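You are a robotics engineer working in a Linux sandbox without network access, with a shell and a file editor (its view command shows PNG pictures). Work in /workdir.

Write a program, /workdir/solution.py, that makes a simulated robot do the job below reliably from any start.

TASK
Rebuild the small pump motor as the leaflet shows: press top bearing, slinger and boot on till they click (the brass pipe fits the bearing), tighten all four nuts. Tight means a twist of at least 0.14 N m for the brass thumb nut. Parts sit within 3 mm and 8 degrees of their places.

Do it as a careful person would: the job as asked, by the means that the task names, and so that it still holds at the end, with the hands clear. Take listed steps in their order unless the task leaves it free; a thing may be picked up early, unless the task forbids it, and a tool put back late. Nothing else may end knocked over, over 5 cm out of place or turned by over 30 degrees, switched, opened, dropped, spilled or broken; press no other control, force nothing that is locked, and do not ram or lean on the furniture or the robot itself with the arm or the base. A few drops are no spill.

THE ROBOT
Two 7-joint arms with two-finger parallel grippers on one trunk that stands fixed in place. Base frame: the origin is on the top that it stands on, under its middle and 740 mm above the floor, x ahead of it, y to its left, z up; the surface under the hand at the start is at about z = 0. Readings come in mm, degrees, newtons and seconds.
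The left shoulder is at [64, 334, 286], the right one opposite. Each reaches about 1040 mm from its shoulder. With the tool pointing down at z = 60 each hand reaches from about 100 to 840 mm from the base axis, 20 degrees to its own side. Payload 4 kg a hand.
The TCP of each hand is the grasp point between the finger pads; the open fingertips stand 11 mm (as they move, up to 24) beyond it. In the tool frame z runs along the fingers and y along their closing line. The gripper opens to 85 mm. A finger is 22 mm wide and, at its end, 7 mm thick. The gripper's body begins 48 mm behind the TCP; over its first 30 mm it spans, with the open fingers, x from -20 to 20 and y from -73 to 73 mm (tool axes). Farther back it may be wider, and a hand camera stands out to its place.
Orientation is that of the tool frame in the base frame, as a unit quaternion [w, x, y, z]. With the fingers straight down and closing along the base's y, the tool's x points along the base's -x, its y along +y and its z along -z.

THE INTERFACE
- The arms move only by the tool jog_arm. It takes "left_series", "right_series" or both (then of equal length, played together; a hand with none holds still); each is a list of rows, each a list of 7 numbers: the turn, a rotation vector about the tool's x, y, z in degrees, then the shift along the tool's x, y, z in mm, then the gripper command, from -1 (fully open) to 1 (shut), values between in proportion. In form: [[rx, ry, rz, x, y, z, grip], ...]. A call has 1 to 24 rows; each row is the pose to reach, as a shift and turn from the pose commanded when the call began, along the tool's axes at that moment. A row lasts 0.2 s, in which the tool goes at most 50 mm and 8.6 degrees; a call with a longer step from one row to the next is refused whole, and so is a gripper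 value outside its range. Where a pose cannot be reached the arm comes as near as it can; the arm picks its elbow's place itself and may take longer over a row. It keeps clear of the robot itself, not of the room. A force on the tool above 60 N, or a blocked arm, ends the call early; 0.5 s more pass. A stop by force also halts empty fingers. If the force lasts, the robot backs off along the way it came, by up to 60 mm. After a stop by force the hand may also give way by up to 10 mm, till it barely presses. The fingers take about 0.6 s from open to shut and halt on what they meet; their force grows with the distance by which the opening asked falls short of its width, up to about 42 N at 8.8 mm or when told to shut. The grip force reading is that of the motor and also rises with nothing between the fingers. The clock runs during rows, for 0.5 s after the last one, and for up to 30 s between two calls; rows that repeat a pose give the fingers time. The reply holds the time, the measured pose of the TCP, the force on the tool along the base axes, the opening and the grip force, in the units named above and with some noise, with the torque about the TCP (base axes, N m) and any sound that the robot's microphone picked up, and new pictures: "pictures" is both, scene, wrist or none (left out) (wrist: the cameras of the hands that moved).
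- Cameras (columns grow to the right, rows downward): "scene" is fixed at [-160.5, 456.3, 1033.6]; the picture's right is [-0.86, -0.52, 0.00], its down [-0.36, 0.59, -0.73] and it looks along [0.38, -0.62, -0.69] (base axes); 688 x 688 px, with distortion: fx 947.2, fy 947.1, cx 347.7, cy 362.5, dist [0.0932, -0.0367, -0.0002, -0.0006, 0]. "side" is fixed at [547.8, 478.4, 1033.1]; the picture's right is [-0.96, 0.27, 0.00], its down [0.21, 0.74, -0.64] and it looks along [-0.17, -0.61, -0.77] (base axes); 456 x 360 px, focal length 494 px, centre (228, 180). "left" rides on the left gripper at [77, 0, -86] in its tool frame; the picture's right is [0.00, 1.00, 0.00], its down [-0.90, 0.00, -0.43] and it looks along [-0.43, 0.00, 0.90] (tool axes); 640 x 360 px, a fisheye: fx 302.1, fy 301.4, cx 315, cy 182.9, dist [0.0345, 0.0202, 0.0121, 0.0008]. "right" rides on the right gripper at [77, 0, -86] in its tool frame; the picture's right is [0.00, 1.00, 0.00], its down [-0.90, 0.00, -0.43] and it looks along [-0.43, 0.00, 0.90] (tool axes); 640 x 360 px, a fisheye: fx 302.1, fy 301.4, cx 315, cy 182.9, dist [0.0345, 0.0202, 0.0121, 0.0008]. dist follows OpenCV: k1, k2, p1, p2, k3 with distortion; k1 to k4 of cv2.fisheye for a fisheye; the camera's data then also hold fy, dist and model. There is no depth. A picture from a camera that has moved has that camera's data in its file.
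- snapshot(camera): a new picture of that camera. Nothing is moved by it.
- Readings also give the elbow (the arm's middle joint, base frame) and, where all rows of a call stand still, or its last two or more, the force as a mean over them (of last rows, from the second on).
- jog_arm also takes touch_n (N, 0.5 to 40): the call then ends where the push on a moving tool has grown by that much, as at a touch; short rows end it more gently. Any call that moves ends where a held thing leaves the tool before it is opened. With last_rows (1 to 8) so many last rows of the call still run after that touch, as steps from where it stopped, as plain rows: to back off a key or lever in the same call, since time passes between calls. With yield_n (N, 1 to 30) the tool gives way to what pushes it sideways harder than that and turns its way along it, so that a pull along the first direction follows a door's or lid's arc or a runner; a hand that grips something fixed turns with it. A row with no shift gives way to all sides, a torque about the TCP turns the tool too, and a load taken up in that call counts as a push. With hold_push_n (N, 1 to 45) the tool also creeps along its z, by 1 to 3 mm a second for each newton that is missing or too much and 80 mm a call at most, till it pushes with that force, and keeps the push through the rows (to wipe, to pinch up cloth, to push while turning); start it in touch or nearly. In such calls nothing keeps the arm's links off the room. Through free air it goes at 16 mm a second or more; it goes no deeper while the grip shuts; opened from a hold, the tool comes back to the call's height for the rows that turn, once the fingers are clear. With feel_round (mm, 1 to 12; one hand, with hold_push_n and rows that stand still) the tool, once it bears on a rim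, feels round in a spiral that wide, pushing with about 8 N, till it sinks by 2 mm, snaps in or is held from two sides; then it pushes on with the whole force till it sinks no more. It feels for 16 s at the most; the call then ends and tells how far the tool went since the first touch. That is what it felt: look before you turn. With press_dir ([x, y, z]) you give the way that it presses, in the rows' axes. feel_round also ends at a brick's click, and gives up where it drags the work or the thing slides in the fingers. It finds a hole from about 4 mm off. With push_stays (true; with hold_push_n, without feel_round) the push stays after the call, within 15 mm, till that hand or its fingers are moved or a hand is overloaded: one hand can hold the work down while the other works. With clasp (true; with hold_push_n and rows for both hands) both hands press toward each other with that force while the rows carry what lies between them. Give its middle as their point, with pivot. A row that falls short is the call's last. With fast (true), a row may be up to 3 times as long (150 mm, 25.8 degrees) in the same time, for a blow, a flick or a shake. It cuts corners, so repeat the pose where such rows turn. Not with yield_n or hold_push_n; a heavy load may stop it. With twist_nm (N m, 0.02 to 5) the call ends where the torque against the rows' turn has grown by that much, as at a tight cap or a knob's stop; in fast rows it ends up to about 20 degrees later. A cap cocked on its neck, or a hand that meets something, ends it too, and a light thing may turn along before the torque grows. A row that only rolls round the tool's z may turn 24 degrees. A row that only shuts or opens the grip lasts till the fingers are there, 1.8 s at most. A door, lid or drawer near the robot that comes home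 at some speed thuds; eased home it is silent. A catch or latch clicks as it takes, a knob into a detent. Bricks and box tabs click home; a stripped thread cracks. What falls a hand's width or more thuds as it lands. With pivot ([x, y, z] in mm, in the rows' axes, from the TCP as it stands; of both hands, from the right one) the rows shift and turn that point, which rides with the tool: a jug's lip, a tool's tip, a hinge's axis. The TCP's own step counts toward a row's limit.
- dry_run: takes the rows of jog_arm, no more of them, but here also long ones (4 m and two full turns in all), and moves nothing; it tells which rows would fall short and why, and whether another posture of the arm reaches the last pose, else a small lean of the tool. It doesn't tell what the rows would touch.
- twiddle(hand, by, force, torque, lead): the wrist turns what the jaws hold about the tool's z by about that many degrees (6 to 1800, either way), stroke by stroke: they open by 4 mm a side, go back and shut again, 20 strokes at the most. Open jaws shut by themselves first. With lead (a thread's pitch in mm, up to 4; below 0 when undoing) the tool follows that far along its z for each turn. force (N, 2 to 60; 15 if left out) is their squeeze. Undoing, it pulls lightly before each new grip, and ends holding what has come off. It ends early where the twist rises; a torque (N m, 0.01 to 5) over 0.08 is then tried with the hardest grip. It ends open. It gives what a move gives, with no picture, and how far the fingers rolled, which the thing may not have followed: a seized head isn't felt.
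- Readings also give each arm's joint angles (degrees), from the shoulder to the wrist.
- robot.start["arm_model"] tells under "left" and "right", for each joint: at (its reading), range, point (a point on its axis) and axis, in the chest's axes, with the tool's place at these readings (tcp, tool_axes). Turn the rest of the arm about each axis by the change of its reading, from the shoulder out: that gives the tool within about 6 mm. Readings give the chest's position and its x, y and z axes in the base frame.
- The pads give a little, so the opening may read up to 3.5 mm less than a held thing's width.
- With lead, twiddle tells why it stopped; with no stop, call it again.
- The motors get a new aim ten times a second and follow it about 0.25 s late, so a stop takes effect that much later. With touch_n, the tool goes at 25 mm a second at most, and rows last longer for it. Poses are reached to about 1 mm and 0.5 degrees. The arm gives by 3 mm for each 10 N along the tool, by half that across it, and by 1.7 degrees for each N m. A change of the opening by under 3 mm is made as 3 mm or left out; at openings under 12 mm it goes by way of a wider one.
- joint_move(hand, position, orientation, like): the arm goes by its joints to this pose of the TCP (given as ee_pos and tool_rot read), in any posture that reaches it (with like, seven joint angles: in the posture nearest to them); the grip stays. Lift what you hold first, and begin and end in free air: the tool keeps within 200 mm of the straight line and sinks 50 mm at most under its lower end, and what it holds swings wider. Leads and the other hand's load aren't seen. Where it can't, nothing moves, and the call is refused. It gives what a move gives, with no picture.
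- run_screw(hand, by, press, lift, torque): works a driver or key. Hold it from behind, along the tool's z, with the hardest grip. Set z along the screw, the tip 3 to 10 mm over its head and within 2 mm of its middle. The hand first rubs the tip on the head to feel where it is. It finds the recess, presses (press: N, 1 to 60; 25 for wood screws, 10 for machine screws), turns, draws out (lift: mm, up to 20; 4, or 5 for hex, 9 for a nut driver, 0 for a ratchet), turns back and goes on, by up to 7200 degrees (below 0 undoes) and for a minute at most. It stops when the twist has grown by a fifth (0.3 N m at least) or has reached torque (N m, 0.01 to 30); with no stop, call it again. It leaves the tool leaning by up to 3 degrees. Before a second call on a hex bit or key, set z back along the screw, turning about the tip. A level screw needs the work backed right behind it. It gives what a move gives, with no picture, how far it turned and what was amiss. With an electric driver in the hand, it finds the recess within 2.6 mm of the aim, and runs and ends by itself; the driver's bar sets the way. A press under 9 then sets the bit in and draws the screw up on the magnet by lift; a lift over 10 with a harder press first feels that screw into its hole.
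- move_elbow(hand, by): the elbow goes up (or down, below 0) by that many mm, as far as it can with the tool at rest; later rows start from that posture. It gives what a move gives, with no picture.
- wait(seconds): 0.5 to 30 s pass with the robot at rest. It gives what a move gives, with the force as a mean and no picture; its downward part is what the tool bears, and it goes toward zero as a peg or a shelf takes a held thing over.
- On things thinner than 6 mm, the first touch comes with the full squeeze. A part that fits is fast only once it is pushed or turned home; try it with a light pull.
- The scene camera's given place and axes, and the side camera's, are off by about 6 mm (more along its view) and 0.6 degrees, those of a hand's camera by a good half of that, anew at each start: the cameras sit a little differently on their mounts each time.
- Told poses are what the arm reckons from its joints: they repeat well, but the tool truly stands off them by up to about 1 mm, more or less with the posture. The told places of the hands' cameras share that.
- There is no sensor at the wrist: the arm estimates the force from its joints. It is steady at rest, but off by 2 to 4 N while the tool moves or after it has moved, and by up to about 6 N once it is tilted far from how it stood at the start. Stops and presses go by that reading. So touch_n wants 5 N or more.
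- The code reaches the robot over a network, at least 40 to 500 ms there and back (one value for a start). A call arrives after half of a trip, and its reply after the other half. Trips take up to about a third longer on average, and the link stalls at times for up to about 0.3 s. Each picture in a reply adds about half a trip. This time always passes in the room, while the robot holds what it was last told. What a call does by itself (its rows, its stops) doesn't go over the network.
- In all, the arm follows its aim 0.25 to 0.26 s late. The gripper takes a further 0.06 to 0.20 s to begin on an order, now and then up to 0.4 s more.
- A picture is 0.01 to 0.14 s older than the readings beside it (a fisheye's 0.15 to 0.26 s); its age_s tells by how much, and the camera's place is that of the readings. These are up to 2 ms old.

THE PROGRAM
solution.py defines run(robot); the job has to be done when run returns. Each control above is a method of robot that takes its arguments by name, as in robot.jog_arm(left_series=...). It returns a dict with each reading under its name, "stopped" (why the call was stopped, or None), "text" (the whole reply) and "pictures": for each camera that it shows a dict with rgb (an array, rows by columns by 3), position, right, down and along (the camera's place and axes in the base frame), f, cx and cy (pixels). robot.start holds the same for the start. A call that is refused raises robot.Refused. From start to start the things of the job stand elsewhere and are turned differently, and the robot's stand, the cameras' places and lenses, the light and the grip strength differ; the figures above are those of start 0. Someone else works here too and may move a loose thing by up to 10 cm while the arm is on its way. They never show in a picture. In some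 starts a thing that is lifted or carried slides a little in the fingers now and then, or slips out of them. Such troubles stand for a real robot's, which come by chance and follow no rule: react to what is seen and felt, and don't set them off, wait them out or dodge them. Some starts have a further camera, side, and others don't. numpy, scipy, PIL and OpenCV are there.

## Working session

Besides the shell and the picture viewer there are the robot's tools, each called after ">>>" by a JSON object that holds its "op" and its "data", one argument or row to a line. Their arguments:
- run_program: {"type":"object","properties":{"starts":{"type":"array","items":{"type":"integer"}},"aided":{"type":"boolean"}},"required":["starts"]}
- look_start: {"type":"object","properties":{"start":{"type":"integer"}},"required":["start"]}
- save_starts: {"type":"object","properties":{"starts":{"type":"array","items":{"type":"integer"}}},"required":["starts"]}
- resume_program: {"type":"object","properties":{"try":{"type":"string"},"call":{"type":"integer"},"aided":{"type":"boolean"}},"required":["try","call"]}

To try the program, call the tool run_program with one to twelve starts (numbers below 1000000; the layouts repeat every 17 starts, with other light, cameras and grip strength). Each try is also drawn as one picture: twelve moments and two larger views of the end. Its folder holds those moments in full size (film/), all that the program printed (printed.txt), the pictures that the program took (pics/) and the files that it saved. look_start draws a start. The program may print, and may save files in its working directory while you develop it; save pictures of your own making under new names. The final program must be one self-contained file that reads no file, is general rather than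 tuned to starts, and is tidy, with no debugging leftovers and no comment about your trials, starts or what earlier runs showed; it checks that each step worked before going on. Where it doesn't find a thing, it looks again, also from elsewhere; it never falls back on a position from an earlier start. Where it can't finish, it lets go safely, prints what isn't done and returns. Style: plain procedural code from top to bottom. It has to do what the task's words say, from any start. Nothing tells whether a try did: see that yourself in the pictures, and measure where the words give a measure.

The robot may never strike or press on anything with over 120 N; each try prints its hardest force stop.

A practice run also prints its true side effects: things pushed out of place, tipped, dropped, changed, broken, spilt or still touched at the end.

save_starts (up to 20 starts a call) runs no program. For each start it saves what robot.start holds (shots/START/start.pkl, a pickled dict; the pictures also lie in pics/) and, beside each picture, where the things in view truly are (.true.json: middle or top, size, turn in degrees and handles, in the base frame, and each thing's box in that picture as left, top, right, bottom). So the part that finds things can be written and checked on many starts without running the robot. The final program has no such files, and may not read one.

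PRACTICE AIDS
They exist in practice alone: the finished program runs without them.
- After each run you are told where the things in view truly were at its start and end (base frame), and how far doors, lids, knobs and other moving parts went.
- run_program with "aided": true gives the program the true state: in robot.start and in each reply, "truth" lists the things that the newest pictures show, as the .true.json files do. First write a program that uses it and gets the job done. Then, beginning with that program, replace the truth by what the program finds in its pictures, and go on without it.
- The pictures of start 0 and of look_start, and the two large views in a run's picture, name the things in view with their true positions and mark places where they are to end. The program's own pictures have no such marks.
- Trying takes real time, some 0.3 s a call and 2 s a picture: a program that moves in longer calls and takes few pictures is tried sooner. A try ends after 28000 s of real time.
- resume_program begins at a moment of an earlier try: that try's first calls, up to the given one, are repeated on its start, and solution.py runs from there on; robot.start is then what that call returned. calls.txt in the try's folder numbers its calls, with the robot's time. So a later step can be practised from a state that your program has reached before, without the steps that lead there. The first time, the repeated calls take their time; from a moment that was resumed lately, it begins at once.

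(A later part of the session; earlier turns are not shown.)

View /workdir/v/a.png

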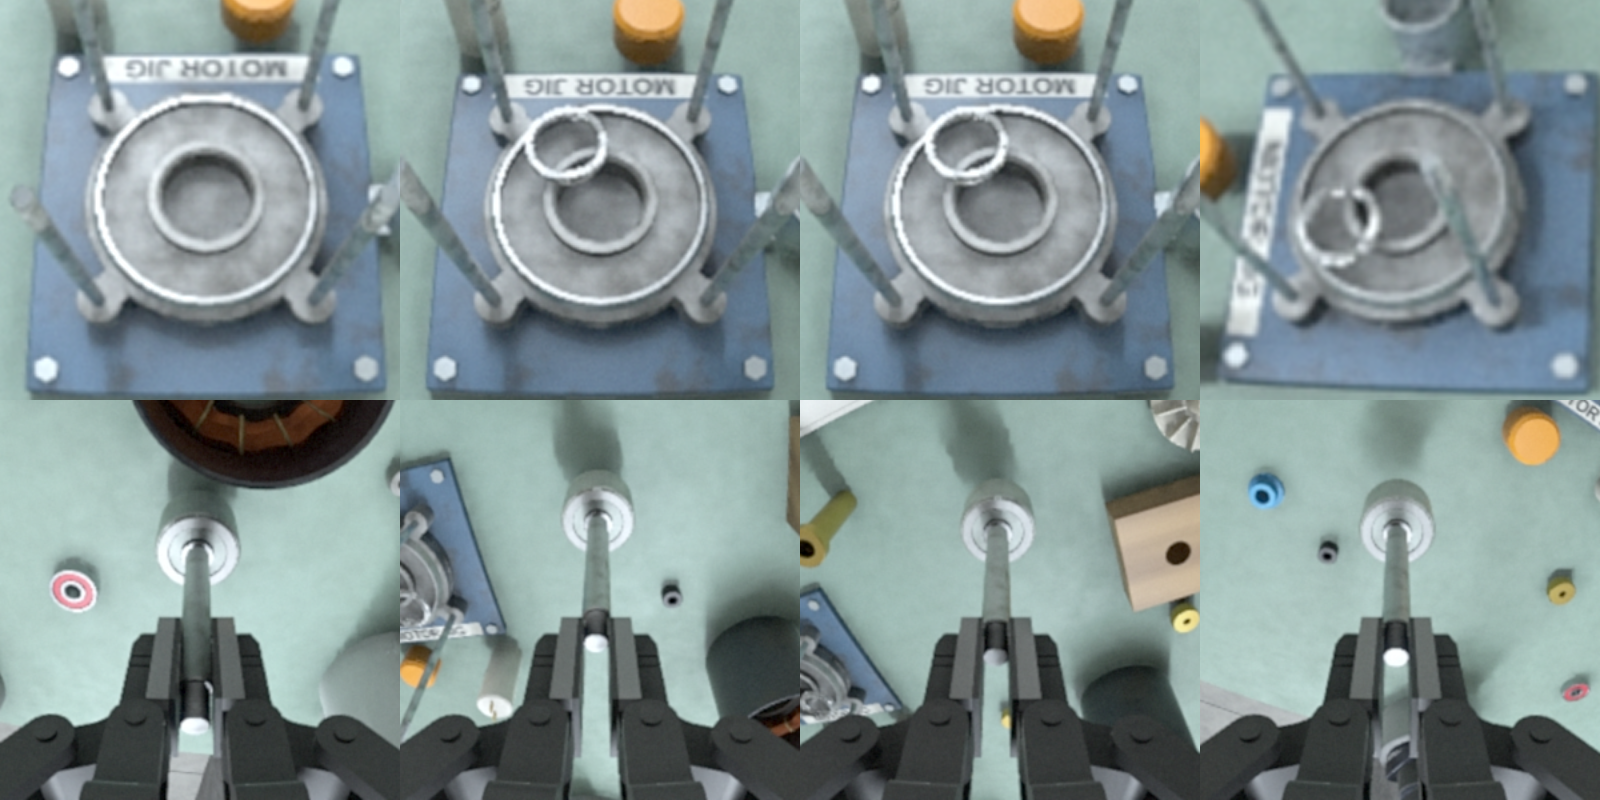

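```bash
cd /workdir; wc -l dev/src/*.py; cat dev/src/10_head.py dev/src/12_dbg.py dev/src/15_parts.py dev/src/20_geom.py dev/src/25_hand.py
```

```text
   21 dev/src/10_head.py
   43 dev/src/12_dbg.py
   51 dev/src/15_parts.py
   98 dev/src/20_geom.py
   36 dev/src/25_hand.py
  120 dev/src/30_edges.py
   70 dev/src/35_jig.py
  272 dev/src/40_find.py
   96 dev/src/45_room.py
  256 dev/src/50_arm.py
  147 dev/src/55_survey.py
  363 dev/src/60_pick.py
  158 dev/src/70_fit.py
  199 dev/src/90_main.py
 1930 total
"""Rebuilds the small pump motor on its jig, in the order of the leaflet.

The right hand does the work and finds everything with its own camera; the left hand is parked.
Lengths are in mm and angles in degrees. A hand pose is [x, y, z, heading, lean]: the heading is
the direction in which the hand's camera sticks out, the lean tips the wrist toward that side.
"""
import contextlib
import functools
import heapq
import itertools
import math
from collections import Counter
from types import SimpleNamespace

import cv2
import numpy as np
from scipy.spatial.transform import Rotation

# What is known about the robot and the bench while the program runs.
S = SimpleNamespace()

import traceback, time, pickle, base64, zlib
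np.set_printoptions(suppress=True, precision=1, linewidth=200)
T0 = time.time(); LOG = open('log.txt', 'w'); CALLS = [0]; PICS = [0]; TAG = ['']
def log(*a):
    print('[%d %.0f/%.0f]' % (CALLS[0], S.reply.get('time_s', 0), time.time() - T0), *[round(float(x), 2) if isinstance(x, (float, np.floating)) else x for x in a], file=LOG, flush=True)
def note(control, arguments):
    CALLS[0] += 1; r = S.reply
    extra = [k + (': %s' % (v,) if v is not None and v is not True else '') for k, v in r.items() if not k.startswith(('left_', 'right_', 'chest', 'text', 'time_s', 'pictures', 'stopped', 'truth', 'arm_model', 'right joints'))]
    extra += ['TEXT ' + l for l in r.get('text', '').splitlines() if l.strip() and not l.startswith(('left_', 'right_', 'chest', 'time_s', 'right joints', 'left joints', 'stopped')) and not any(l[:12] in e for e in extra)]
    opts = {k: v for k, v in arguments.items() if k not in ('right_series', 'left_series', 'pictures', 'position', 'orientation', 'like', 'hand')}
    if 'right_ee_pos' in r:
        log('   ', control[:5], opts or '', np.r_[tool()[0], here()[3:]], 'w', r['right_width'], 'g%.0f' % r['right_grip_force'], 'F', np.array(r['right_ft_force']), (r['stopped'] or '').replace('the force on the tool changed by as much as was asked','TOUCH').replace('(right hand)','').split('; the commanded')[0], *extra)
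    else: log('   ', control, opts, *extra)
    watch_truth()
def keep(picture):
    PICS[0] += 1; tcp, R = tool()
    pickle.dump(dict(picture, tcp=tcp, R=R, width=opening(), tag=TAG[0], mount=S.mount, held=S.held, jig=getattr(S, 'jig', None), jig_yaw=getattr(S, 'jig_yaw', 0), truth=S.reply.get('truth')), open('p%03d.pkl' % PICS[0], 'wb'))
    log('    picture', PICS[0], TAG[0])
def checkpoint(step, name):
    TAG[0] = str(step)
    pickle.dump({k: v for k, v in vars(S).items() if k not in ('robot', 'reply', 'dbg', 'cams')}, open('state_%s.pkl' % step, 'wb'))
    log('=== step', step, 'after call', CALLS[0], name)
    if step >= LAST: S.heights = None; del STEPS[1:]; raise Done
def restore(steps):
    if STATE:
        vars(S).update(pickle.loads(zlib.decompress(base64.b64decode(STATE)))); del steps[:int(FIRST)]
    return bool(STATE)
SEEN = []
class Done(Exception): pass
def watch_truth():
    for t in S.reply.get('truth') or []:
        c = np.array(t['centre'])
        if S.held and S.held.kind in t['name'] and np.linalg.norm(c - held_foot()) < t['size'][2] / 2 + 25: continue
        if not any(n == t['name'] and np.linalg.norm(c - o) < 2.5 and abs(k - t['tilt']) < 3 for n, o, k in SEEN):
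            if sum(n == t['name'] for n, o, k in SEEN) >= max([v for k, v in COUNTS.items() if k in t['name']] + [1]) - ('nut' in t['name']):
                log('    TRUTH', t['name'], t['centre'], 'yaw', t['yaw'], 'tilt', t['tilt'], t['foot_top_z'])
            SEEN.append((t['name'], c, t['tilt']))
def versus_truth():
    tcp, R = tool(); h = S.held
    for t in S.reply.get('truth') or []:
        mid = tcp + R @ (h.foot + h.axes[:, 2] * t['size'][2] / 2)
        if h.kind in t['name'] and np.linalg.norm(t['centre'] - mid) < 30:
            log('    held truly off by', (t['centre'] - mid) @ R, 'tilt', t['tilt'], 'told tilt', round(math.degrees(math.acos(min(1, (R @ h.axes)[2, 2]))), 1))

# The jig, in its own frame: x points away from its label, z up from the bench.
STUDS = [(35.35, 35.35), (35.35, -35.35), (-35.35, -35.35), (-35.35, 35.35)]
STUD_TOP = 128.8
SHAFT_TOP = 160.
CUP = (0., 80.3)
PITCH = 0.8

# Colours relative to the green mat: the logs of brightness, red over green and blue over green,
# and how far each may stray.
COLOURS = {
    'mat': ((-0.3, 0, 0), (0.7, 0.05, 0.05)),
    'glare': ((0.5, 0.15, 0), (0.25, 0.08, 0.2)),
    'steel': ((-0.2, 0.15, 0.07), (0.7, 0.07, 0.07)),
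    'cream': ((0.1, 0.18, 0.03), (0.4, 0.07, 0.07)),
    'black': ((-1.2, 0.09, 0.05), (0.7, 0.15, 0.15)),
    'red': ((-0.6, 1, 0.2), (0.9, 0.5, 0.14)),
    'copper': ((-1.1, 0.75, -0.4), (0.8, 0.3, 0.25)),
    'brass': ((-0.2, 0.27, -0.55), (0.8, 0.15, 0.35)),
    'blue': ((-0.2, -0.33, 0.32), (0.9, 0.2, 0.12)),
    'orange': ((0, 0.58, -0.8), (0.6, 0.25, 0.6)),
}

# The parts as upright tubes (inner radius, outer radius, foot, top, colour); the first is the plainest.
SHAPES = {
    'spring': [(11.8, 14.5, 2, 5.5, 'steel')],
    'bearing': [(8, 12.4, 0, 9, 'red'), (5, 8, 0, 9, None), (12.4, 15, 0, 9, None)],
    'stator': [(22, 32, 10, 63, 'copper'), (38.3, 41, 0, 80, 'black')],
    'rotor': [(0, 16.9, 48.5, 51, 'steel'), (12.7, 16.9, 48.5, 51, None), (0, 18.3, 21, 48.5, None),
              (0, 4.8, 0, 126, None), (0, 3.5, 126, 138, None)],
    'fan': [(8.8, 30, 8.5, 10.5, 'cream'), (5, 8.8, 0, 28, 'cream'), (8.8, 13, 0, 3, None)],
    'sleeve': [(5.3, 7.8, 0, 12, 'brass')],
    'bell': [(20, 41.3, 4, 12, 'steel'), (6.6, 20, 12, 32, 'steel')],
    'spacer': [(2.9, 7, 0, 10, 'black')],
    'nut': [(2.5, 10.7, 4, 13, 'brass'), (2.5, 6, 0, 4, None)],
    'slinger': [(5, 8.5, 0, 11.4, 'blue'), (8.5, 12.5, 0, 2, 'blue')],
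    'capacitor': [(0, 11.5, 54, 55.2, 'cream'), (0, 12.6, 0, 54, None)],
    'boot': [(0, 13.3, 19.8, 21.8, 'orange'), (12.8, 15.5, 0, 19.8, None)],
    'pipe': [(5.6, 10.4, 58, 64, 'brass'), (5.6, 7.6, 0, 58, None)],
}
TERMINALS = (0, 5, 57, 62, 'brass')
EITHER_WAY_UP = ('spring', 'bearing', 'sleeve', 'spacer')
COUNTS = {'bearing': 2, 'spacer': 4, 'nut': 4}

# Where each part is held: its radius there, the fingertips' height, and the height of what lies under them.
GRIPS = {
    'spring': (14.5, 3, 0), 'bearing': (15, 4, 0), 'stator': (41, 56, 0), 'rotor': (5, 102, 49),
    'fan': (8.8, 21.5, 19.5), 'sleeve': (7.8, 3, 0), 'bell': (20, 20, 15), 'spacer': (7, 2.5, 0),
    'nut': (10.7, 4.5, 0), 'slinger': (8.5, 3.5, 2), 'capacitor': (12.5, 36, 0), 'boot': (15.3, 6, 0),
    'pipe': (10.2, 48, 0),
}

# ---------------------------------------------------------------- geometry and cameras

def wrap(angle, period=360):
    return (angle + period / 2) % period - period / 2


def unit(angle):
    return np.array([math.cos(math.radians(angle)), math.sin(math.radians(angle))])


def bearing_of(v):
    return math.degrees(math.atan2(v[1], v[0]))


def turn_about(axis, angle):
    x, y, z = axis
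    k = np.array([[0, -z, y], [z, 0, -x], [-y, x, 0]])
    return np.eye(3) + math.sin(math.radians(angle)) * k + (1 - math.cos(math.radians(angle))) * k @ k


def turn_between(axes, other):
    return Rotation.from_matrix(axes.T @ other).as_rotvec(degrees=True)


def spin(angle):
    return turn_about((0, 0, 1), angle)


def tool_axes(heading, lean):
    return spin(heading) @ turn_about((0, 1, 0), lean) @ np.diag([1., -1, -1])


def disc_grid(radius, step):
    g = np.arange(-round(radius / step), round(radius / step) + 1) * step
    points = np.stack(np.meshgrid(g, g, [0.]), -1).reshape(-1, 3)
    return points[np.linalg.norm(points, axis=1) <= radius + 1e-6]


def project(cam, points):
    """The pixels at which points of the base frame show."""
    v = (np.asarray(points, float) - cam.eye) @ cam.axes.T
    k, r = cam.dist, np.hypot(v[..., 0], v[..., 1]) + 1e-9
    if cam.fisheye:
        t = np.minimum(np.arctan2(r, v[..., 2]), 1.5)
        t2 = t * t
        t = t * (1 + t2 * (k[0] + t2 * (k[1] + t2 * (k[2] + t2 * k[3]))))
    else:
        t = r / np.maximum(v[..., 2], 1e-3)
        t2 = np.minimum(t * t, 1)
        t = t * (1 + t2 * (k[0] + t2 * k[1]))
    return cam.centre + cam.focal * v[..., :2] * (t / r)[..., None]


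def sample(image, pixels):
    """The image at these pixels; zero outside of it."""
    flat = np.asarray(pixels, np.float32).reshape(-1, 2)
    padded = np.zeros((-(-len(flat) // 256) * 256 or 256, 2), np.float32)
    padded[:len(flat)] = flat
    values = cv2.remap(image, padded.reshape(-1, 256, 2), None, cv2.INTER_LINEAR)
    return values.reshape(len(padded), -1)[:len(flat)].reshape(pixels.shape[:-1] + image.shape[2:])


def mounted(cam, mount):
    """The camera with its mount's error (a shift and a turn in its own axes) taken out."""
    out = SimpleNamespace(**vars(cam))
    out.eye = cam.told_eye + mount[:3] @ cam.told_axes
    out.axes = Rotation.from_rotvec(mount[3:6], degrees=True).as_matrix() @ cam.told_axes
    return out


def read_picture(picture):
    """A picture with its camera, its edge directions and its colours relative to the green mat."""
    u, _, vt = np.linalg.svd(np.array([picture['right'], picture['down'], picture['along']], float))
    cam = SimpleNamespace(
        told_eye=np.array(picture['position'], float), told_axes=u @ vt,
        focal=np.array([picture['f'], picture.get('fy', picture['f'])]),
        centre=np.array([picture['cx'], picture['cy']]), dist=picture.get('dist', [0] * 5),
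        fisheye=picture.get('model') == 'fisheye',
        likes={}, image=cv2.GaussianBlur(np.asarray(picture['rgb'], np.float32), (0, 0), 0.6))
    cam.rgb = picture['rgb']  #DBG
    cam.clear = np.zeros(cam.image.shape[:2], np.float32)
    cam.clear[3:-3, 3:-3] = 1
    logs = np.log(cam.image + 4)
    cam.image = np.sqrt(128 * cam.image + 500) * 2
    cam.image += cv2.GaussianBlur(cam.image - cam.image.mean(2, keepdims=True), (0, 0), 0.7) * 1.5
    dx, dy = (cv2.Sobel(cam.image, -1, a, 1 - a, scale=1 / 8) for a in (1, 0))
    cam.tensor = np.dstack([(dx * dx).sum(2), (dx * dy).sum(2), (dy * dy).sum(2)])
    tone = np.dstack([logs[..., 1], logs[..., 0] - logs[..., 1], logs[..., 2] - logs[..., 1]])
    some = tone[::3, ::3].reshape(-1, 3)
    green = some[(some[:, 1] + some[:, 2] < -0.2) & (some[:, 1:].max(1) < -0.02) & (some[:, 0] > 3.8)]
    mat = np.median(green, 0) if len(green) > 200 else np.float32([4.9, -0.16, -0.14])
    cam.tone = np.clip(tone - mat, np.float32([-9, -9, -1.1]), np.float32([9, 1.4, 9]))
    green = np.float32(np.hypot(*cv2.split(cv2.GaussianBlur(cam.tone, (0, 0), 1))[1:]) < 0.07)
    shade, weight = (cv2.GaussianBlur(image, (0, 0), 14) for image in (green * cam.tone[..., 0], green))
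    cam.tone[..., 0] -= np.minimum(0.8 * shade / (weight + 0.1), 0)
    return mounted(cam, np.zeros(6))


# ---------------------------------------------------------------- the shape of the hand

def fingertip(width):
    """How far the fingertips stand beyond the TCP at this opening."""
    return math.sqrt(57.15 ** 2 - (width / 2 - 5.3) ** 2) - 32.7


def finger_boxes(width):
    """Boxes (x, y and z ranges in the tool frame) round the finger on the +y side."""
    t, h = fingertip(width), width / 2
    return [(-11, 11, h, h + 7.5, t - 10, t), (-11, 11, h, h + 10, t - 22, t - 10),
            (-11, 11, h, h + 13, t - 38, t - 22), (-20, 20, h - 3, h + 26, t - 50, t - 38),
            (-20, 20, h / 2, h + 31, t - 75, t - 50)]


def box_points(box, step):
    sides = [np.linspace(box[i], box[i + 1], math.ceil((box[i + 1] - box[i]) / step) + 1) for i in (0, 2, 4)]
    return np.stack(np.meshgrid(*sides), -1).reshape(-1, 3)


def blank_out(cam, points):
    """Marks what lies behind these points (a convex body) as unseen."""
    hull = cv2.convexHull(np.clip(project(cam, points), -2000, 2000).round().astype(np.int32))
    cv2.fillConvexPoly(cam.clear, hull, 0)
    cv2.polylines(cam.clear, [hull], True, 0, 2)


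def hand_view(picture, tcp, axes, width):
    """A picture of the hand's camera, with the fingers blanked out."""
    cam = mounted(read_picture(picture), S.mount)
    cam.tcp, cam.tool = tcp, axes
    for box in finger_boxes(width):
        for side in (1, -1):
            blank_out(cam, box_points(box, 20) * [1, side, 1] @ axes.T + tcp)
    return cam
```

```bash
cd /workdir; cat dev/src/30_edges.py dev/src/35_jig.py
```

```text
# ---------------------------------------------------------------- fitting outlines to edges

def circle(x, y, z, r, count=None):
    """Points on a level circle, each followed by its tangent."""
    count = count or int(np.clip(4 * r, 20, 64))
    a = (np.arange(count) + 0.5) * 2 * np.pi / count
    return np.stack([x + r * np.cos(a), y + r * np.sin(a), z + 0 * a, -np.sin(a), np.cos(a), 0 * a], 1)


def segment(a, b, count):
    a, b = np.array(a, float), np.array(b, float)
    along = a + (b - a) * (np.arange(count)[:, None] + 0.5) / count
    return np.hstack([along, np.tile((b - a) / np.linalg.norm(b - a), (count, 1))])


def flanks(x, y, r, z0, z1, eye):
    """The two upright lines that bound a cylinder as it is seen from the eye."""
    d = eye[:2] - [x, y]
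    if np.linalg.norm(d) < r + 20:
        return np.zeros((0, 6))
    half = math.degrees(math.acos(r / np.linalg.norm(d)))
    feet = [[x, y] + r * unit(bearing_of(d) + side * half) for side in (1, -1)]
    return np.vstack([segment([*p, z0], [*p, z1], int((z1 - z0) / 1.6) + 1) for p in feet])


def placed(edges, origin, axes):
    return np.hstack([edges[:, :3] @ axes.T + origin, edges[:, 3:] @ axes.T])


def hidden(points, eye, tubes, slack=0.35):
    """Which points lie behind tubes (inner radius, outer radius, foot, top) about the z axis."""
    d, out = eye - points, np.zeros(len(points), bool)
    d[d[:, 2] == 0, 2] = 1e-3
    nearest = -(points[:, :2] * d[:, :2]).sum(1) / ((d[:, :2] ** 2).sum(1) + 1e-9)
    for inner, outer, z0, z1 in tubes:
        t0, t1 = np.sort([(z - points[:, 2]) / d[:, 2] for z in (z0 + slack, z1 - slack)], 0).clip(0, 1)
        r = [np.hypot(*(points[:, :2] + t[:, None] * d[:, :2]).T) for t in (t0, t1, np.clip(nearest, t0, t1))]
        out |= (t1 > t0) & (r[2] < outer - slack) & (np.maximum(r[0], r[1]) > (inner + slack if inner else -1))
    return out


def in_view(cam, edges):
    return edges[sample(cam.clear, project(cam, edges[:, :3])) > 0.9]


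def pixels_and_normals(cam, edges):
    pixels = project(cam, edges[:, :3])
    t = project(cam, edges[:, :3] + 0.1 * edges[:, 3:]) - pixels
    t /= np.linalg.norm(t, axis=1, keepdims=True) + 1e-9
    return pixels, np.stack([t[:, 1], -t[:, 0]], 1)


def lengths(cam, edges):
    """How much of each piece of an outline is left as the camera sees it slantwise."""
    rays = edges[:, :3] - cam.eye
    return np.linalg.norm(np.cross(rays, edges[:, 3:]), axis=1) / np.linalg.norm(rays, axis=1) + 1e-6


def shifted(cam, image, points, shifts):
    """The image at these points, for each small shift of them."""
    pixels = project(cam, points)
    slope = np.stack([project(cam, points + e) - pixels for e in np.eye(3)], -1)
    return sample(image, pixels + np.einsum('pij,sj->spi', slope, shifts))


def edge_score(cam, edges, shifts):
    """For each shift of the outline, how well it lies on edges of its own direction (up to 1)."""
    if not len(edges):
        return np.zeros(len(shifts))
    n, t = pixels_and_normals(cam, edges)[1], shifted(cam, cam.tensor, edges[:, :3], shifts)
    across = t[..., 0] * n[:, 0] ** 2 + 2 * t[..., 1] * n[:, 0] * n[:, 1] + t[..., 2] * n[:, 1] ** 2
    g = np.sqrt(np.maximum(across, 0)) - np.sqrt(np.maximum(t[..., 0] + t[..., 2] - across, 0))
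    return np.average(g / (np.abs(g) + 12), 1, lengths(cam, edges))


def nearest_edges(cam, pixels, normals, reach):
    """The strongest edge near each pixel along its normal: where it lies, and its weight."""
    s = np.arange(-math.ceil(2 * reach) - 3, math.ceil(2 * reach) + 4) * 0.5
    tangents = np.stack([-normals[:, 1], normals[:, 0]], 1)
    profile = sum(sample(cam.image, (pixels + k * tangents)[:, None] + s[:, None] * normals[:, None])
                  for k in (-1, 0, 1)) / 3
    g, s = np.linalg.norm(profile[:, 3:] - profile[:, :-3], axis=2), s[2:-3] + 0.25
    peaks = g[:, 1:-1] * (g[:, 1:-1] >= np.maximum(g[:, :-2], g[:, 2:]))
    i, rows = np.argmax(peaks * np.exp(-0.5 * (1.5 * s / reach) ** 2), 1), np.arange(len(g))
    a, b, c = g[rows, i], g[rows, i + 1], g[rows, i + 2]
    offset = s[i] + 0.25 * np.clip((a - c) / np.minimum(a - 2 * b + c, -1e-6), -1, 1)
    return pixels + offset[:, None] * normals, np.clip((peaks[rows, i] - 4) / 16, 0, 1)


def fit_edges(model, start, spread, reaches=(2.5, 2, 1.5), prior=None):
    """Fits model(x), a list of (camera, outline), to the pictures.

    Returns x and the share of the outline that lies on an edge.
    """
    x, spread = np.array(start, float), np.array(spread, float)
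    prior = x.copy() if prior is None else np.array(prior, float)
    if sum(len(edges) for _, edges in model(x)) < 8:
        return x, 0.
    for reach in reaches:
        found = []
        for cam, edges in model(x):
            pixels, normals = pixels_and_normals(cam, edges)
            found.append((normals, *nearest_edges(cam, pixels, normals, reach)))

        def misfit(x):
            return np.concatenate([((project(cam, edges[:, :3]) - at) * normals).sum(1)
                                   for (cam, edges), (normals, at, _) in zip(model(x), found)])

        strength, r0 = np.concatenate([f[2] for f in found]), misfit(x)
        slope = np.stack([(misfit(x + 0.01 * e) - r0) / 0.01 for e in np.eye(len(x))], 1)
        step = np.zeros(len(x))
        for k in range(6):
            w = strength / (1 + ((r0 + slope @ step) / max(0.4, reach / (2 + k))) ** 2)
            normal = slope.T @ (w[:, None] * slope) + np.diag(spread ** -2)
            step = -np.linalg.solve(normal, slope.T @ (w * r0) + (x - prior) / spread ** 2)
        x = x + step
    S.dbg = (model(x), found, np.sqrt(np.diag(np.linalg.inv(normal))))  #DBG
    return x, float(np.mean((np.abs(r0 + slope @ step) < 0.7) & (strength > 0.2)))


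# ---------------------------------------------------------------- the jig

def jig_outline(eye):
    """The edges of the bare jig that show from the eye, in the jig's frame."""
    edges = [segment((x, -45, 8), (x, 45, 8), 24) for x in (-64.1, -52.5)]
    edges += [circle(0, 0, 26.9, 15.25), circle(0, 0, 26.9, 19.6)]
    if eye[0] < 65:
        edges.append(segment((65.1, -58, 8), (65.1, 58, 8), 24))
    for side in (1, -1):
        edges.append(segment((-64, 45.1 * side, 8), (-52.5, 45.1 * side, 8), 5))
        edges += [circle(58 * end, 54 * side, 11.1, 3.85, 10) for end in (1, -1)]
        if eye[1] * side < 62:
            edges.append(segment((-60, 61.8 * side, 8), (60, 61.8 * side, 8), 24))
    edges += [stud_outline(x, y, 70, eye) for x, y in STUDS]
    return np.vstack(edges)


def stud_outline(x, y, foot, eye):
    tip = circle(x, y, STUD_TOP, 2.35, 16)
    away = (tip[:, :2] - [x, y]) @ unit(bearing_of([x, y] - eye[:2])) > 0.3
    return np.vstack([tip[away], flanks(x, y, 2.35, foot, STUD_TOP - 1, eye)])


def rough_jig(cams):
    """Looks for a blue square with a grey middle in green surroundings. Returns its place or None."""
    x, y = np.meshgrid(np.arange(100, 700, 3.), np.arange(-600, 400, 3.), indexing='ij')
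    a, b = np.meshgrid(np.arange(-90, 91, 3.), np.arange(-90, 91, 3.))
    r, m = np.hypot(a, b), np.maximum(abs(a), abs(b))
    score = 0
    for cam in cams:
        pixels = project(cam, np.dstack([x, y, 0 * x + 8]))
        tone, seen = sample(cam.tone, pixels), sample(cam.clear, pixels)
        blue = seen * (tone[..., 2] > 0.25) * (tone[..., 2] - tone[..., 1] > 0.35)
        green = seen * (np.abs(tone[..., 1:]).max(2) < 0.1)
        score = score + cv2.filter2D(blue, -1, ((m < 60) & (r > 44)) * 1. - (r < 38) - (m > 70))
        score = score + cv2.filter2D(green, -1, (m > 70) * 0.15 - (m < 60) * 0.5)
    best = np.unravel_index(score.argmax(), score.shape)
    log('rough jig', x[best], y[best], score[best])
    return np.array([x[best], y[best]]) if score[best] > 500 else None


def calibrate(cams, rough):
    """Fits the camera's mount and the jig's pose to views of the jig. Returns them and the fit's quality."""
    origin, shifts, outlines, found = np.array([*rough, 0]), disc_grid(22, 1), [], []
    for cam in cams:
        flat = jig_outline(cam.eye - origin)
        flat = flat[flat[:, 2] < 12]
        yaws = [np.median([f[1] for f in found])] if found else np.arange(-9, 10, 1.5)
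        scores = np.array([edge_score(cam, in_view(cam, placed(flat, origin, spin(a))), shifts) for a in yaws])
        i, j = np.unravel_index(scores.argmax(), scores.shape)
        found.append((origin + shifts[j], yaws[i]))
    slope = np.vstack([np.hstack([np.eye(2), -cam.told_axes[:, :2].T]) for cam in cams])
    guess = np.linalg.solve(slope.T @ slope + np.diag([0, 0, 0.01, 0.01, 0.01]),
                            slope.T @ np.concatenate([f[0][:2] for f in found]))
    origin, axes = np.array([*guess[:2], 0]), spin(found[0][1])
    for cam in cams:
        cam = mounted(cam, np.array([*guess[2:], 0, 0, 0]))
        edges = in_view(cam, placed(jig_outline((cam.eye - origin) @ axes), origin, axes))
        outlines.append(placed(edges, -origin @ axes, axes.T))

    def model(x):
        return [(mounted(cam, x[:6]), placed(edges, x[6:9], spin(x[9]))) for cam, edges in zip(cams, outlines)]

    start = np.array([*guess[2:], 0, 0, 0, *origin, found[0][1]])
    x, quality = fit_edges(model, start, [4, 4, 4, 0.4, 0.4, 0.4, 9, 9, 0.3, 3], (4, 3, 2.5, 2, 1.5, 1.5),
                           prior=np.r_[np.zeros(6), start[6:]])
    log('calibration', x, quality)
    return x[:6], x[6:9], x[9], quality
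```

```bash
cd /workdir; cat dev/src/40_find.py dev/src/45_room.py
```

```text
# ---------------------------------------------------------------- how parts look

def radius_of(kind):
    return max(tube[1] for tube in SHAPES[kind])


def reach_of(kind):
    return 58 if kind == 'bell' else radius_of(kind)


def height_of(kind):
    return max(tube[3] for tube in SHAPES[kind])


def resting(kind, xy, tilt=0, yaw=0, **more):
    """A part on the bench: its middle is over xy, and its top is tilted toward the yaw."""
    return SimpleNamespace(**{'kind': kind, 'xy': np.array(xy), 'tilt': tilt, 'yaw': yaw, 'tight': False, **more})


def frame_of(part):
    """The place of a resting part's foot, and its axes."""
    axes = spin(part.yaw) @ turn_about((0, 1, 0), part.tilt)
    low = (rim_points(part.kind) @ axes[2]).min() if part.tilt else 0
    return np.array([*(part.xy - axes[:2, 2] * height_of(part.kind) / 2), S.bench - low]), axes


@functools.lru_cache(None)
def rim_points(kind):
    """Points on the outer rims of a part, in its own frame."""
    rims = [circle(0, 0, z, outer, 24) for _, outer, *ends, _ in SHAPES[kind] for z in ends]
    return np.vstack(rims + [circle(0, 0, 4, reach_of(kind), 24)] * (kind == 'bell'))[:, :3]


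def part_outline(kind, eye):
    """The edges of a part that show from the eye, in the part's frame."""
    tubes, height = [tube[:4] for tube in SHAPES[kind]], height_of(kind)
    near, far = (3, 2) if eye[2] > height / 2 else (2, 3)
    side_on = np.hypot(*eye[:2]) > 1.2 * abs(eye[2] - height / 2)
    rims = {(r, tube[near]) for tube in tubes for r in tube[:2] if r}
    rims |= {(tube[1], tube[far]) for tube in tubes if side_on or tube[far] in (0, height) and tube[3] - tube[2] > 8}
    edges = [circle(0, 0, z, r) for r, z in sorted(rims)]
    edges += [flanks(0, 0, outer, z0, z1, eye) for _, outer, z0, z1 in tubes if z1 - z0 > (3 if side_on else 15)]
    edges = np.vstack(edges)
    return edges[~hidden(edges[:, :3], eye, tubes)]


def outline_in(cam, kind, foot, axes):
    """The edges of a part that the camera sees, in the base frame."""
    return in_view(cam, placed(part_outline(kind, (cam.eye - foot) @ axes), foot, axes))


def likeness(cam, colour):
    """How much each pixel looks like that colour (0 to 1), also where glare has washed it out."""
    def near(middle, spread):
        return 1 / (1 + (((cam.tone - np.float32(middle)) / np.float32(spread)) ** 2).sum(-1) ** 2 / 4)

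    if colour not in cam.likes:
        middle, spread = np.array(COLOURS[colour])
        like = near(middle, spread)
        if colour in ('red', 'blue', 'orange', 'brass'):
            pale = 0.35 * middle + 0.65 * np.array([0, 0.15, 0.07])
            like = np.maximum(like, 0.85 * near([0.4, *pale[1:]], [0.4, *np.maximum(0.35 * spread[1:], 0.08)]))
        cam.likes[colour] = np.maximum(like, 0.6 * near(*COLOURS['glare'])) if colour == 'brass' else like
    return cam.likes[colour]


@functools.lru_cache(None)
def skin(tube, grown=0):
    """Points all over a tube that has grown by that much."""
    inner, outer, z0, z1 = np.array(tube[:4]) + [0, grown, -grown, grown]
    rings = [(inner + share * (outer - inner), z) for share in (0.3, 0.7) for z in (z0, z1)]
    rings += [(outer, z) for z in np.linspace(z0, z1, 2 + int((z1 - z0) / 5))[1:-1]]
    return np.vstack([circle(0, 0, z, r, 16)[:, :3] for r, z in rings])


def colour_score(cam, kind, foot, axes, shifts):
    """For each shift, how well a part has its colours, with the mat all round it and not in its bore.

    A fallen part may show its shaded side, so there it also counts that the part covers the mat.
    """
    tubes, eye = [tube[:4] for tube in SHAPES[kind]], (cam.eye - foot) @ axes

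    def share(points, colour):
        points = in_view(cam, points @ axes.T + foot)
        return shifted(cam, likeness(cam, colour), points, shifts).sum(1) / (len(points) + 1e-6), len(points) ** 0.5

    def shown(tube):
        return skin(tube)[~hidden(skin(tube), eye, tubes)]

    fallen = axes[2, 2] < 0.99
    marks = [TERMINALS] * (3 if fallen else 1) if kind == 'capacitor' else []
    faces = [share(shown(tube), tube[4]) for tube in SHAPES[kind] + marks if tube[4]]
    halo = np.vstack([skin(tube, 2.5) for tube in tubes])
    halo = halo[~hidden(2 * halo - eye, eye, [(0, *tube[1:]) for tube in tubes], -1.2)]
    score = sum(s * weight for s, weight in faces) / (sum(weight for _, weight in faces) + 1e-6)
    if kind in ('spring', 'bearing'):
        score *= 1 - share(circle(0, 0, 6, tubes[0][0] / 2.5, 8)[:, :3], SHAPES[kind][0][4])[0]
    if fallen:
        body = np.vstack([shown(tube) for tube in tubes])
        covered = np.maximum(1 - share(body, 'mat')[0], share(body, SHAPES[kind][0][4])[0])
        score = (0.3 + 0.7 * score) * covered ** (2 if kind == 'rotor' else 1)
    return score * (0.3 + 0.7 * share(halo, 'mat')[0])


def match(cams, part, reach, step=0.7, leeway=0.):
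    """The part at its best place within reach: how sure that is (0 to 1), and how much of the pictures it explains.

    The leeway is added to the score of its edges, where they may be faint or not yet well placed.
    """
    frame, shifts = frame_of(part), disc_grid(reach, step)
    outlines = [outline_in(cam, part.kind, *frame) for cam in cams]
    edges = np.mean([edge_score(cam, outline, shifts) for cam, outline in zip(cams, outlines)], 0)
    colours = np.mean([colour_score(cam, part.kind, *frame, shifts) for cam in cams], 0)
    scores = (edges + leeway + 0.2 * (part.kind == 'spring')) * colours
    best, length = scores.argmax(), sum(lengths(cam, outline).sum() for cam, outline in zip(cams, outlines))
    return resting(part.kind, part.xy + shifts[best, :2], part.tilt, part.yaw, sure=scores[best], edges=edges[best],
                   merit=scores[best] * length ** 0.4 * (0.85 if part.tilt % 90 else 1))


# ---------------------------------------------------------------- finding the parts

def view_weight(cam, points):
    """How well the camera sees these points: best from near, from above and clear of the fingers."""
    d = cam.eye - points
    return sample(cam.clear, project(cam, points)) * (d[..., 2] / (d * d).sum(-1) * 300) ** 4


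def best_views(cams, kind, xy, count=4):
    rim = circle(*xy, SHAPES[kind][0][3], SHAPES[kind][0][1], 12)[:, :3]
    weights = [view_weight(cam, rim).min() for cam in cams]
    return [cams[i] for i in np.argsort(weights)[::-1][:count] if weights[i] >= 0.1 * max(weights)]


def examine(cams, kind, xy):
    """Fits a part that stands upright near xy."""
    return match(best_views(cams, kind, xy), resting(kind, xy), 4 + radius_of(kind) / 5)


def ground_grid(low, high, step=2.):
    x, y = np.meshgrid(np.arange(low[0], high[0], step), np.arange(low[1], high[1], step), indexing='ij')
    return np.dstack([x, y, 0 * x + S.bench])


def colour_map(cams, colour, points):
    """How much a grid of points looks like that colour, like the mat and unlike the mat, over all views."""
    total, weight = 0, 0.02
    for cam in cams:
        w, mat = view_weight(cam, points)[..., None] ** 0.5, likeness(cam, 'mat')
        likes = np.dstack([likeness(cam, colour) * (1 - mat), mat, 1 - mat])
        total, weight = total + w * sample(likes, project(cam, points)), weight + w
    return cv2.split(np.float32(total / weight))


def ring_mean(image, inner, outer):
    g = np.arange(-round(outer / CELL), round(outer / CELL) + 1) * CELL
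    ring = np.abs(np.hypot(*np.meshgrid(g, g)) - (inner + outer) / 2) <= (outer - inner) / 2
    return cv2.filter2D(image, -1, ring / ring.sum(), borderType=cv2.BORDER_CONSTANT)


def peaks_of(score, ground, apart, count):
    peaks = np.argwhere((score >= cv2.dilate(score, np.ones((int(apart / CELL) * 2 + 1,) * 2))) & (score > 0.03))
    return [ground[i, j, :2] for i, j in sorted(peaks, key=lambda p: -score[p[0], p[1]])[:count]]


def candidates(cams, kind, ground):
    """The cells of a ground grid where the part's plainest face has its colour, with the mat round it."""
    inner, outer, _, z, colour = SHAPES[kind][0]
    face, mat, _ = colour_map(cams, colour, ground + [0, 0, z])
    around = ring_mean(mat, radius_of(kind) + 2.1, radius_of(kind) + 8)
    return peaks_of(ring_mean(face, inner, outer) * around ** (2 if kind == 'spacer' else 1), ground, 8, 24)


def is_among(part, parts):
    return any(p.kind == part.kind and np.linalg.norm(p.xy - part.xy) < 6 for p in parts)


def evidence(part):
    return part.sure + part.edges / 2


def promise(part):
    """The evidence for a match; it counts less where such a part has been reached for in vain."""
    return evidence(part) * (0.6 if is_among(part, S.let_down) else 1)


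def find_parts(cams, wanted):
    """The best upright match for each wanted kind of part, so that no two of them overlap."""
    ground = ground_grid(S.jig[:2] + [-420, -490], S.jig[:2] + [190, 240])
    rivals = {'nut', 'sleeve'} if {'nut', 'sleeve'} & set(wanted) else set()
    matches = [examine(cams, kind, xy) for kind in sorted(set(wanted) | rivals) for xy in candidates(cams, kind, ground)]
    for part in matches:
        part.merit = part.sure + (radius_of(part.kind) > 25)
        if is_among(part, S.let_down):
            part.merit /= 2
    wanted, taken, found = list(wanted), [], []
    for part in sorted(matches, key=lambda p: -p.merit):
        if part.sure < 0.16 or np.abs(part.xy - S.jig[:2]).max() < 62 or any(
                np.linalg.norm(part.xy - p.xy) < radius_of(part.kind) + reach_of(p.kind) - 6 for p in taken):
            continue
        taken.append(part)
        if part.kind in wanted:
            wanted.remove(part.kind)
            found.append(part)
    return found


def make_out(cams, kind, xy):
    """The pose, among all in which a part can rest on the bench near xy, that suits the pictures best."""
    size = math.hypot(radius_of(kind), height_of(kind) / 2)
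    step, options = (12 if size < 25 else 8 if size < 50 else 5), []
    for tilt in range(0, 1 if kind == 'spring' else 91 if kind in EITHER_WAY_UP else 181, 30):
        rough = [match(cams, resting(kind, xy, tilt, yaw), size, size / 16, size / 300)
                 for yaw in range(0, 360 if tilt % 180 else 1, step)]
        peaks = [p for i, p in enumerate(rough) if p.merit >= max(rough[i - 1].merit, rough[(i + 1) % len(rough)].merit)]
        for part in sorted(peaks, key=lambda p: -p.merit)[:5 if tilt == 90 else 2]:
            best = match(cams, part, 1 + size / 12, 0.5)
            for by in (step / 2, step / 2, step / 4, step / 8) if tilt % 180 else ():
                turns = [(0, by), (0, -by)] + [(1.2 * by, 0), (-1.2 * by, 0)] * (tilt != 90 or size > 50)
                near = [match(cams, resting(kind, best.xy, best.tilt + a, best.yaw + b), 2, 0.5) for a, b in turns]
                best = max(near + [best], key=lambda p: p.merit)
            options.append(best)
    S.options = sorted(options, key=lambda p: -p.merit)  #DBG
    return max(options, key=lambda p: p.merit)


def ear_outline(yaw):
    rims = [circle(*(50 * unit(yaw + 45 + 90 * i)), 12, r) for i in range(4) for r in (2.9, 7.3)]
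    rims = np.vstack(rims)
    return rims[np.hypot(rims[:, 0], rims[:, 1]) > 46]


def pinpoint(cam, part):
    """Measures a part on the bench from close by. Returns whether it is still about where it was."""
    near = match([cam], part, 4 + radius_of(part.kind) / 5)
    log('pinpoint', part.kind, near.xy - part.xy, near.sure, near.edges)
    if (evidence(near) < 0.18) if part.tilt else (near.sure < 0.15 and near.edges < 0.45):
        S.let_down.append(part)
        return False
    part.xy = near.xy
    if part.tilt:
        return True
    origin = np.array([*part.xy, S.bench])
    edges = part_outline(part.kind, cam.eye - origin)
    if part.kind == 'bell':
        part.yaw = max(range(90), key=lambda a: edge_score(
            cam, in_view(cam, placed(ear_outline(a), origin, np.eye(3))), disc_grid(1, 1)).max())
        edges = np.vstack([edges, ear_outline(part.yaw)])
    edges = placed(in_view(cam, placed(edges, origin, np.eye(3))), -origin, np.eye(3))
    x, share = fit_edges(lambda x: [(cam, placed(edges, origin + [x[0], x[1], 0], spin(x[2])))], [0, 0, 0],
                         [1, 1, 1 if part.kind == 'bell' else 0.01])
    log('   fit', x, share)
    part.xy, part.yaw = part.xy + x[:2], part.yaw + x[2]
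    return True


def nameplate(cams, xy):
    """Which way the stator's nameplate faces, by how much that is in doubt, and how well each side was seen."""
    angles = np.arange(360)
    normals = np.array([[*unit(a), 0] for a in angles])
    foot, contrast, weight = normals * 41.3 + [*xy, S.bench], 0, 1e-6
    for cam in cams:
        pixels = project(cam, foot + np.array([[[0, 0, z]] for z in (27, 33, 39, 45, 51, 67, 70, 73)]))
        light, d = sample(cam.tone, pixels)[..., 0], cam.eye - foot - [0, 0, 40]
        facing = (d * normals).sum(1) / (d * d).sum(1) * 300
        w = np.maximum(facing - 0.12, 0) ** 2 * sample(cam.clear, pixels).min(0)
        contrast, weight = contrast + w * (np.median(light[:5], 0) - light[5:].mean(0)), weight + w
    seen = np.minimum(weight / 0.02, 1)
    bright = seen * (np.clip(contrast / weight, 0, 0.6) - 0.3)
    scores = np.array([bright[np.abs(wrap(angles - a)) <= 42].sum() for a in angles])
    likely = wrap(angles[scores > scores.max() - 0.6] - scores.argmax())
    return scores.argmax() + likely.mean(), np.ptp(likely) + 360 * (scores.max() < 4), seen

# ---------------------------------------------------------------- room for the hand

CELL = 2.
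LEVELS = np.r_[0:20:4, 20:160:5, 160:400:20]
BODY = [(-20, 20, 0, 68, -95, -48), (38, 99, 0, 18, -125, -81), (-58, -30, 0, 20, -118, -82), (35, 80, 0, 46, -170, -135)]


def map_ground():
    return ground_grid(S.jig[:2] + [-480, -560], S.jig[:2] + [420, 460], CELL)


def footprint(part):
    """Discs (middle, radius, height) that cover a loose part."""
    if not part.tilt:
        return [(part.xy, reach_of(part.kind), height_of(part.kind) + 8 * (part.kind == 'capacitor'))]
    foot, axes = frame_of(part)
    return [(point[:2], outer, point[2] + outer * abs(axes[2, 0]) - S.bench) for _, outer, z0, z1, _ in SHAPES[part.kind]
            for point in foot + axes[:, 2] * np.linspace(z0, z1, 2 + int((z1 - z0) / outer))[:, None]]


def map_bench(cams):
    """Maps the heights of all that isn't a loose part: what the mat was never seen through is solid."""
    ground = map_ground()
    bare = [cv2.morphologyEx(np.float32(likeness(cam, 'mat') > 0.5) * cam.clear, cv2.MORPH_OPEN, np.ones((3, 3)))
            for cam in cams]
    heights = np.full(ground.shape[:2], 110, np.float32)
    for z in (80, 60, 45, 30, 20, 10, 1):
        for cam, mat in zip(cams, bare):
            heights[sample(mat, project(cam, ground + [0, 0, z])) > 0.5] = z - 1
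    wall = np.argmax((heights == 0).sum(0) > 60)
    S.corner = ground[0, 0, :2]
    for xy, radius, _ in itertools.chain(*map(footprint, S.loose)):
        draw_disc(heights, xy, radius + 5, 0)
    x, y = np.moveaxis((ground - S.jig) @ spin(S.jig_yaw), 2, 0)[:2]
    heights[(abs(x) < 80) & (y > -75) & (y < 105)] = 0
    heights = cv2.morphologyEx(heights, cv2.MORPH_OPEN, np.ones((3, 3)))
    heights[(abs(x) < 65) & (abs(y) < 62)] = 8
    heights[np.hypot(abs(x) - 58, abs(y) - 54) < 5] = 12
    ahead = ground[:, 0, 0] > S.jig[0] + 120
    solid = heights[ahead] > 0
    heights[ahead] = solid * (np.cumsum(solid, 0) * CELL * 1.8 + 4)
    heights[:, :wall] = 999
    for pillar in (S.base, (0, 0), S.base * [1, -1]):
        draw_disc(heights, pillar, 50, 999)
    S.heights, S.wall = heights, ground[0, wall, 1]


def draw_disc(heights, xy, radius, height):
    x, y = ((np.asarray(xy) - S.corner) / CELL * 16).round().astype(int).tolist()
    cv2.circle(heights, (y, x), int(radius / CELL * 16), float(height), -1, shift=4)


def free_room(but=(), finished=False, margin=0):
    """For each level, how far each cell is from anything that rises above it.

    Some loose parts may be left out, the rest given a margin, and the motor taken as finished.
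    """
    heights, fitted = S.heights.copy(), SHAPES if finished else S.fitted
    discs = [(xy, radius + margin, height) for p in S.loose if not any(p is other for other in but)
             for xy, radius, height in footprint(p)]
    discs += [(on_jig(*stud)[:2], 11 if 'bell' in fitted else 3, 138 if 'nut' in fitted else 131) for stud in STUDS]
    discs += [(S.jig[:2], 42, 132 if 'bell' in fitted else 103 if 'stator' in fitted else 31),
              (S.jig[:2], 15, (SHAFT_TOP + 32 * ('pipe' in S.fitted)) * ('rotor' in fitted)),
              (on_jig(*CUP)[:2], 16, 84 if 'capacitor' in fitted else 32)]
    for xy, radius, height in discs:
        disc = np.zeros_like(heights)
        draw_disc(disc, xy, radius, height)
        heights = np.maximum(heights, disc)
    return np.array([cv2.distanceTransform(np.uint8(heights <= level), cv2.DIST_L2, 5) for level in LEVELS]) * CELL - 1


def gap(room, points, below=3):
    """The least level distance from these points to anything that rises to within `below` of them."""
    level = np.maximum(np.searchsorted(LEVELS, points[:, 2] - S.bench - below, 'right') - 1, 0)
    cells = np.clip(((points[:, :2] - S.corner) / CELL).round().astype(int), 0, np.array(room.shape[1:]) - 1)
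    return room[level, cells[:, 0], cells[:, 1]].min()


@functools.lru_cache(None)
def hand_points(width):
    """Points on the fingers, and on the rest of the hand and the wrist, in the tool frame."""
    fingers, body = (np.vstack([box_points(box, step) * [1, side, 1] for box in boxes for side in (1, -1)])
                     for boxes, step in ((finger_boxes(width), 8), (BODY, 12)))
    wrist = [circle(0, 0, z, 38 if z > -170 else 45, 24)[:, :3] for z in range(-99, -340, -20)]
    return fingers, np.vstack([body, *wrist])


def hand_gap(room, tcp, axes, width):
    """How much room the hand has to spare; its body is given 4 mm more than its fingers."""
    fingers, body = (points @ axes.T + tcp for points in hand_points(round(width)))
    return min(gap(room, fingers), gap(room, body, 6) - 4) if body[:, 2].min() > S.bench + 11 else -1


def on_jig(x, y, z=0):
    return S.jig + spin(S.jig_yaw) @ [x, y, z]
```

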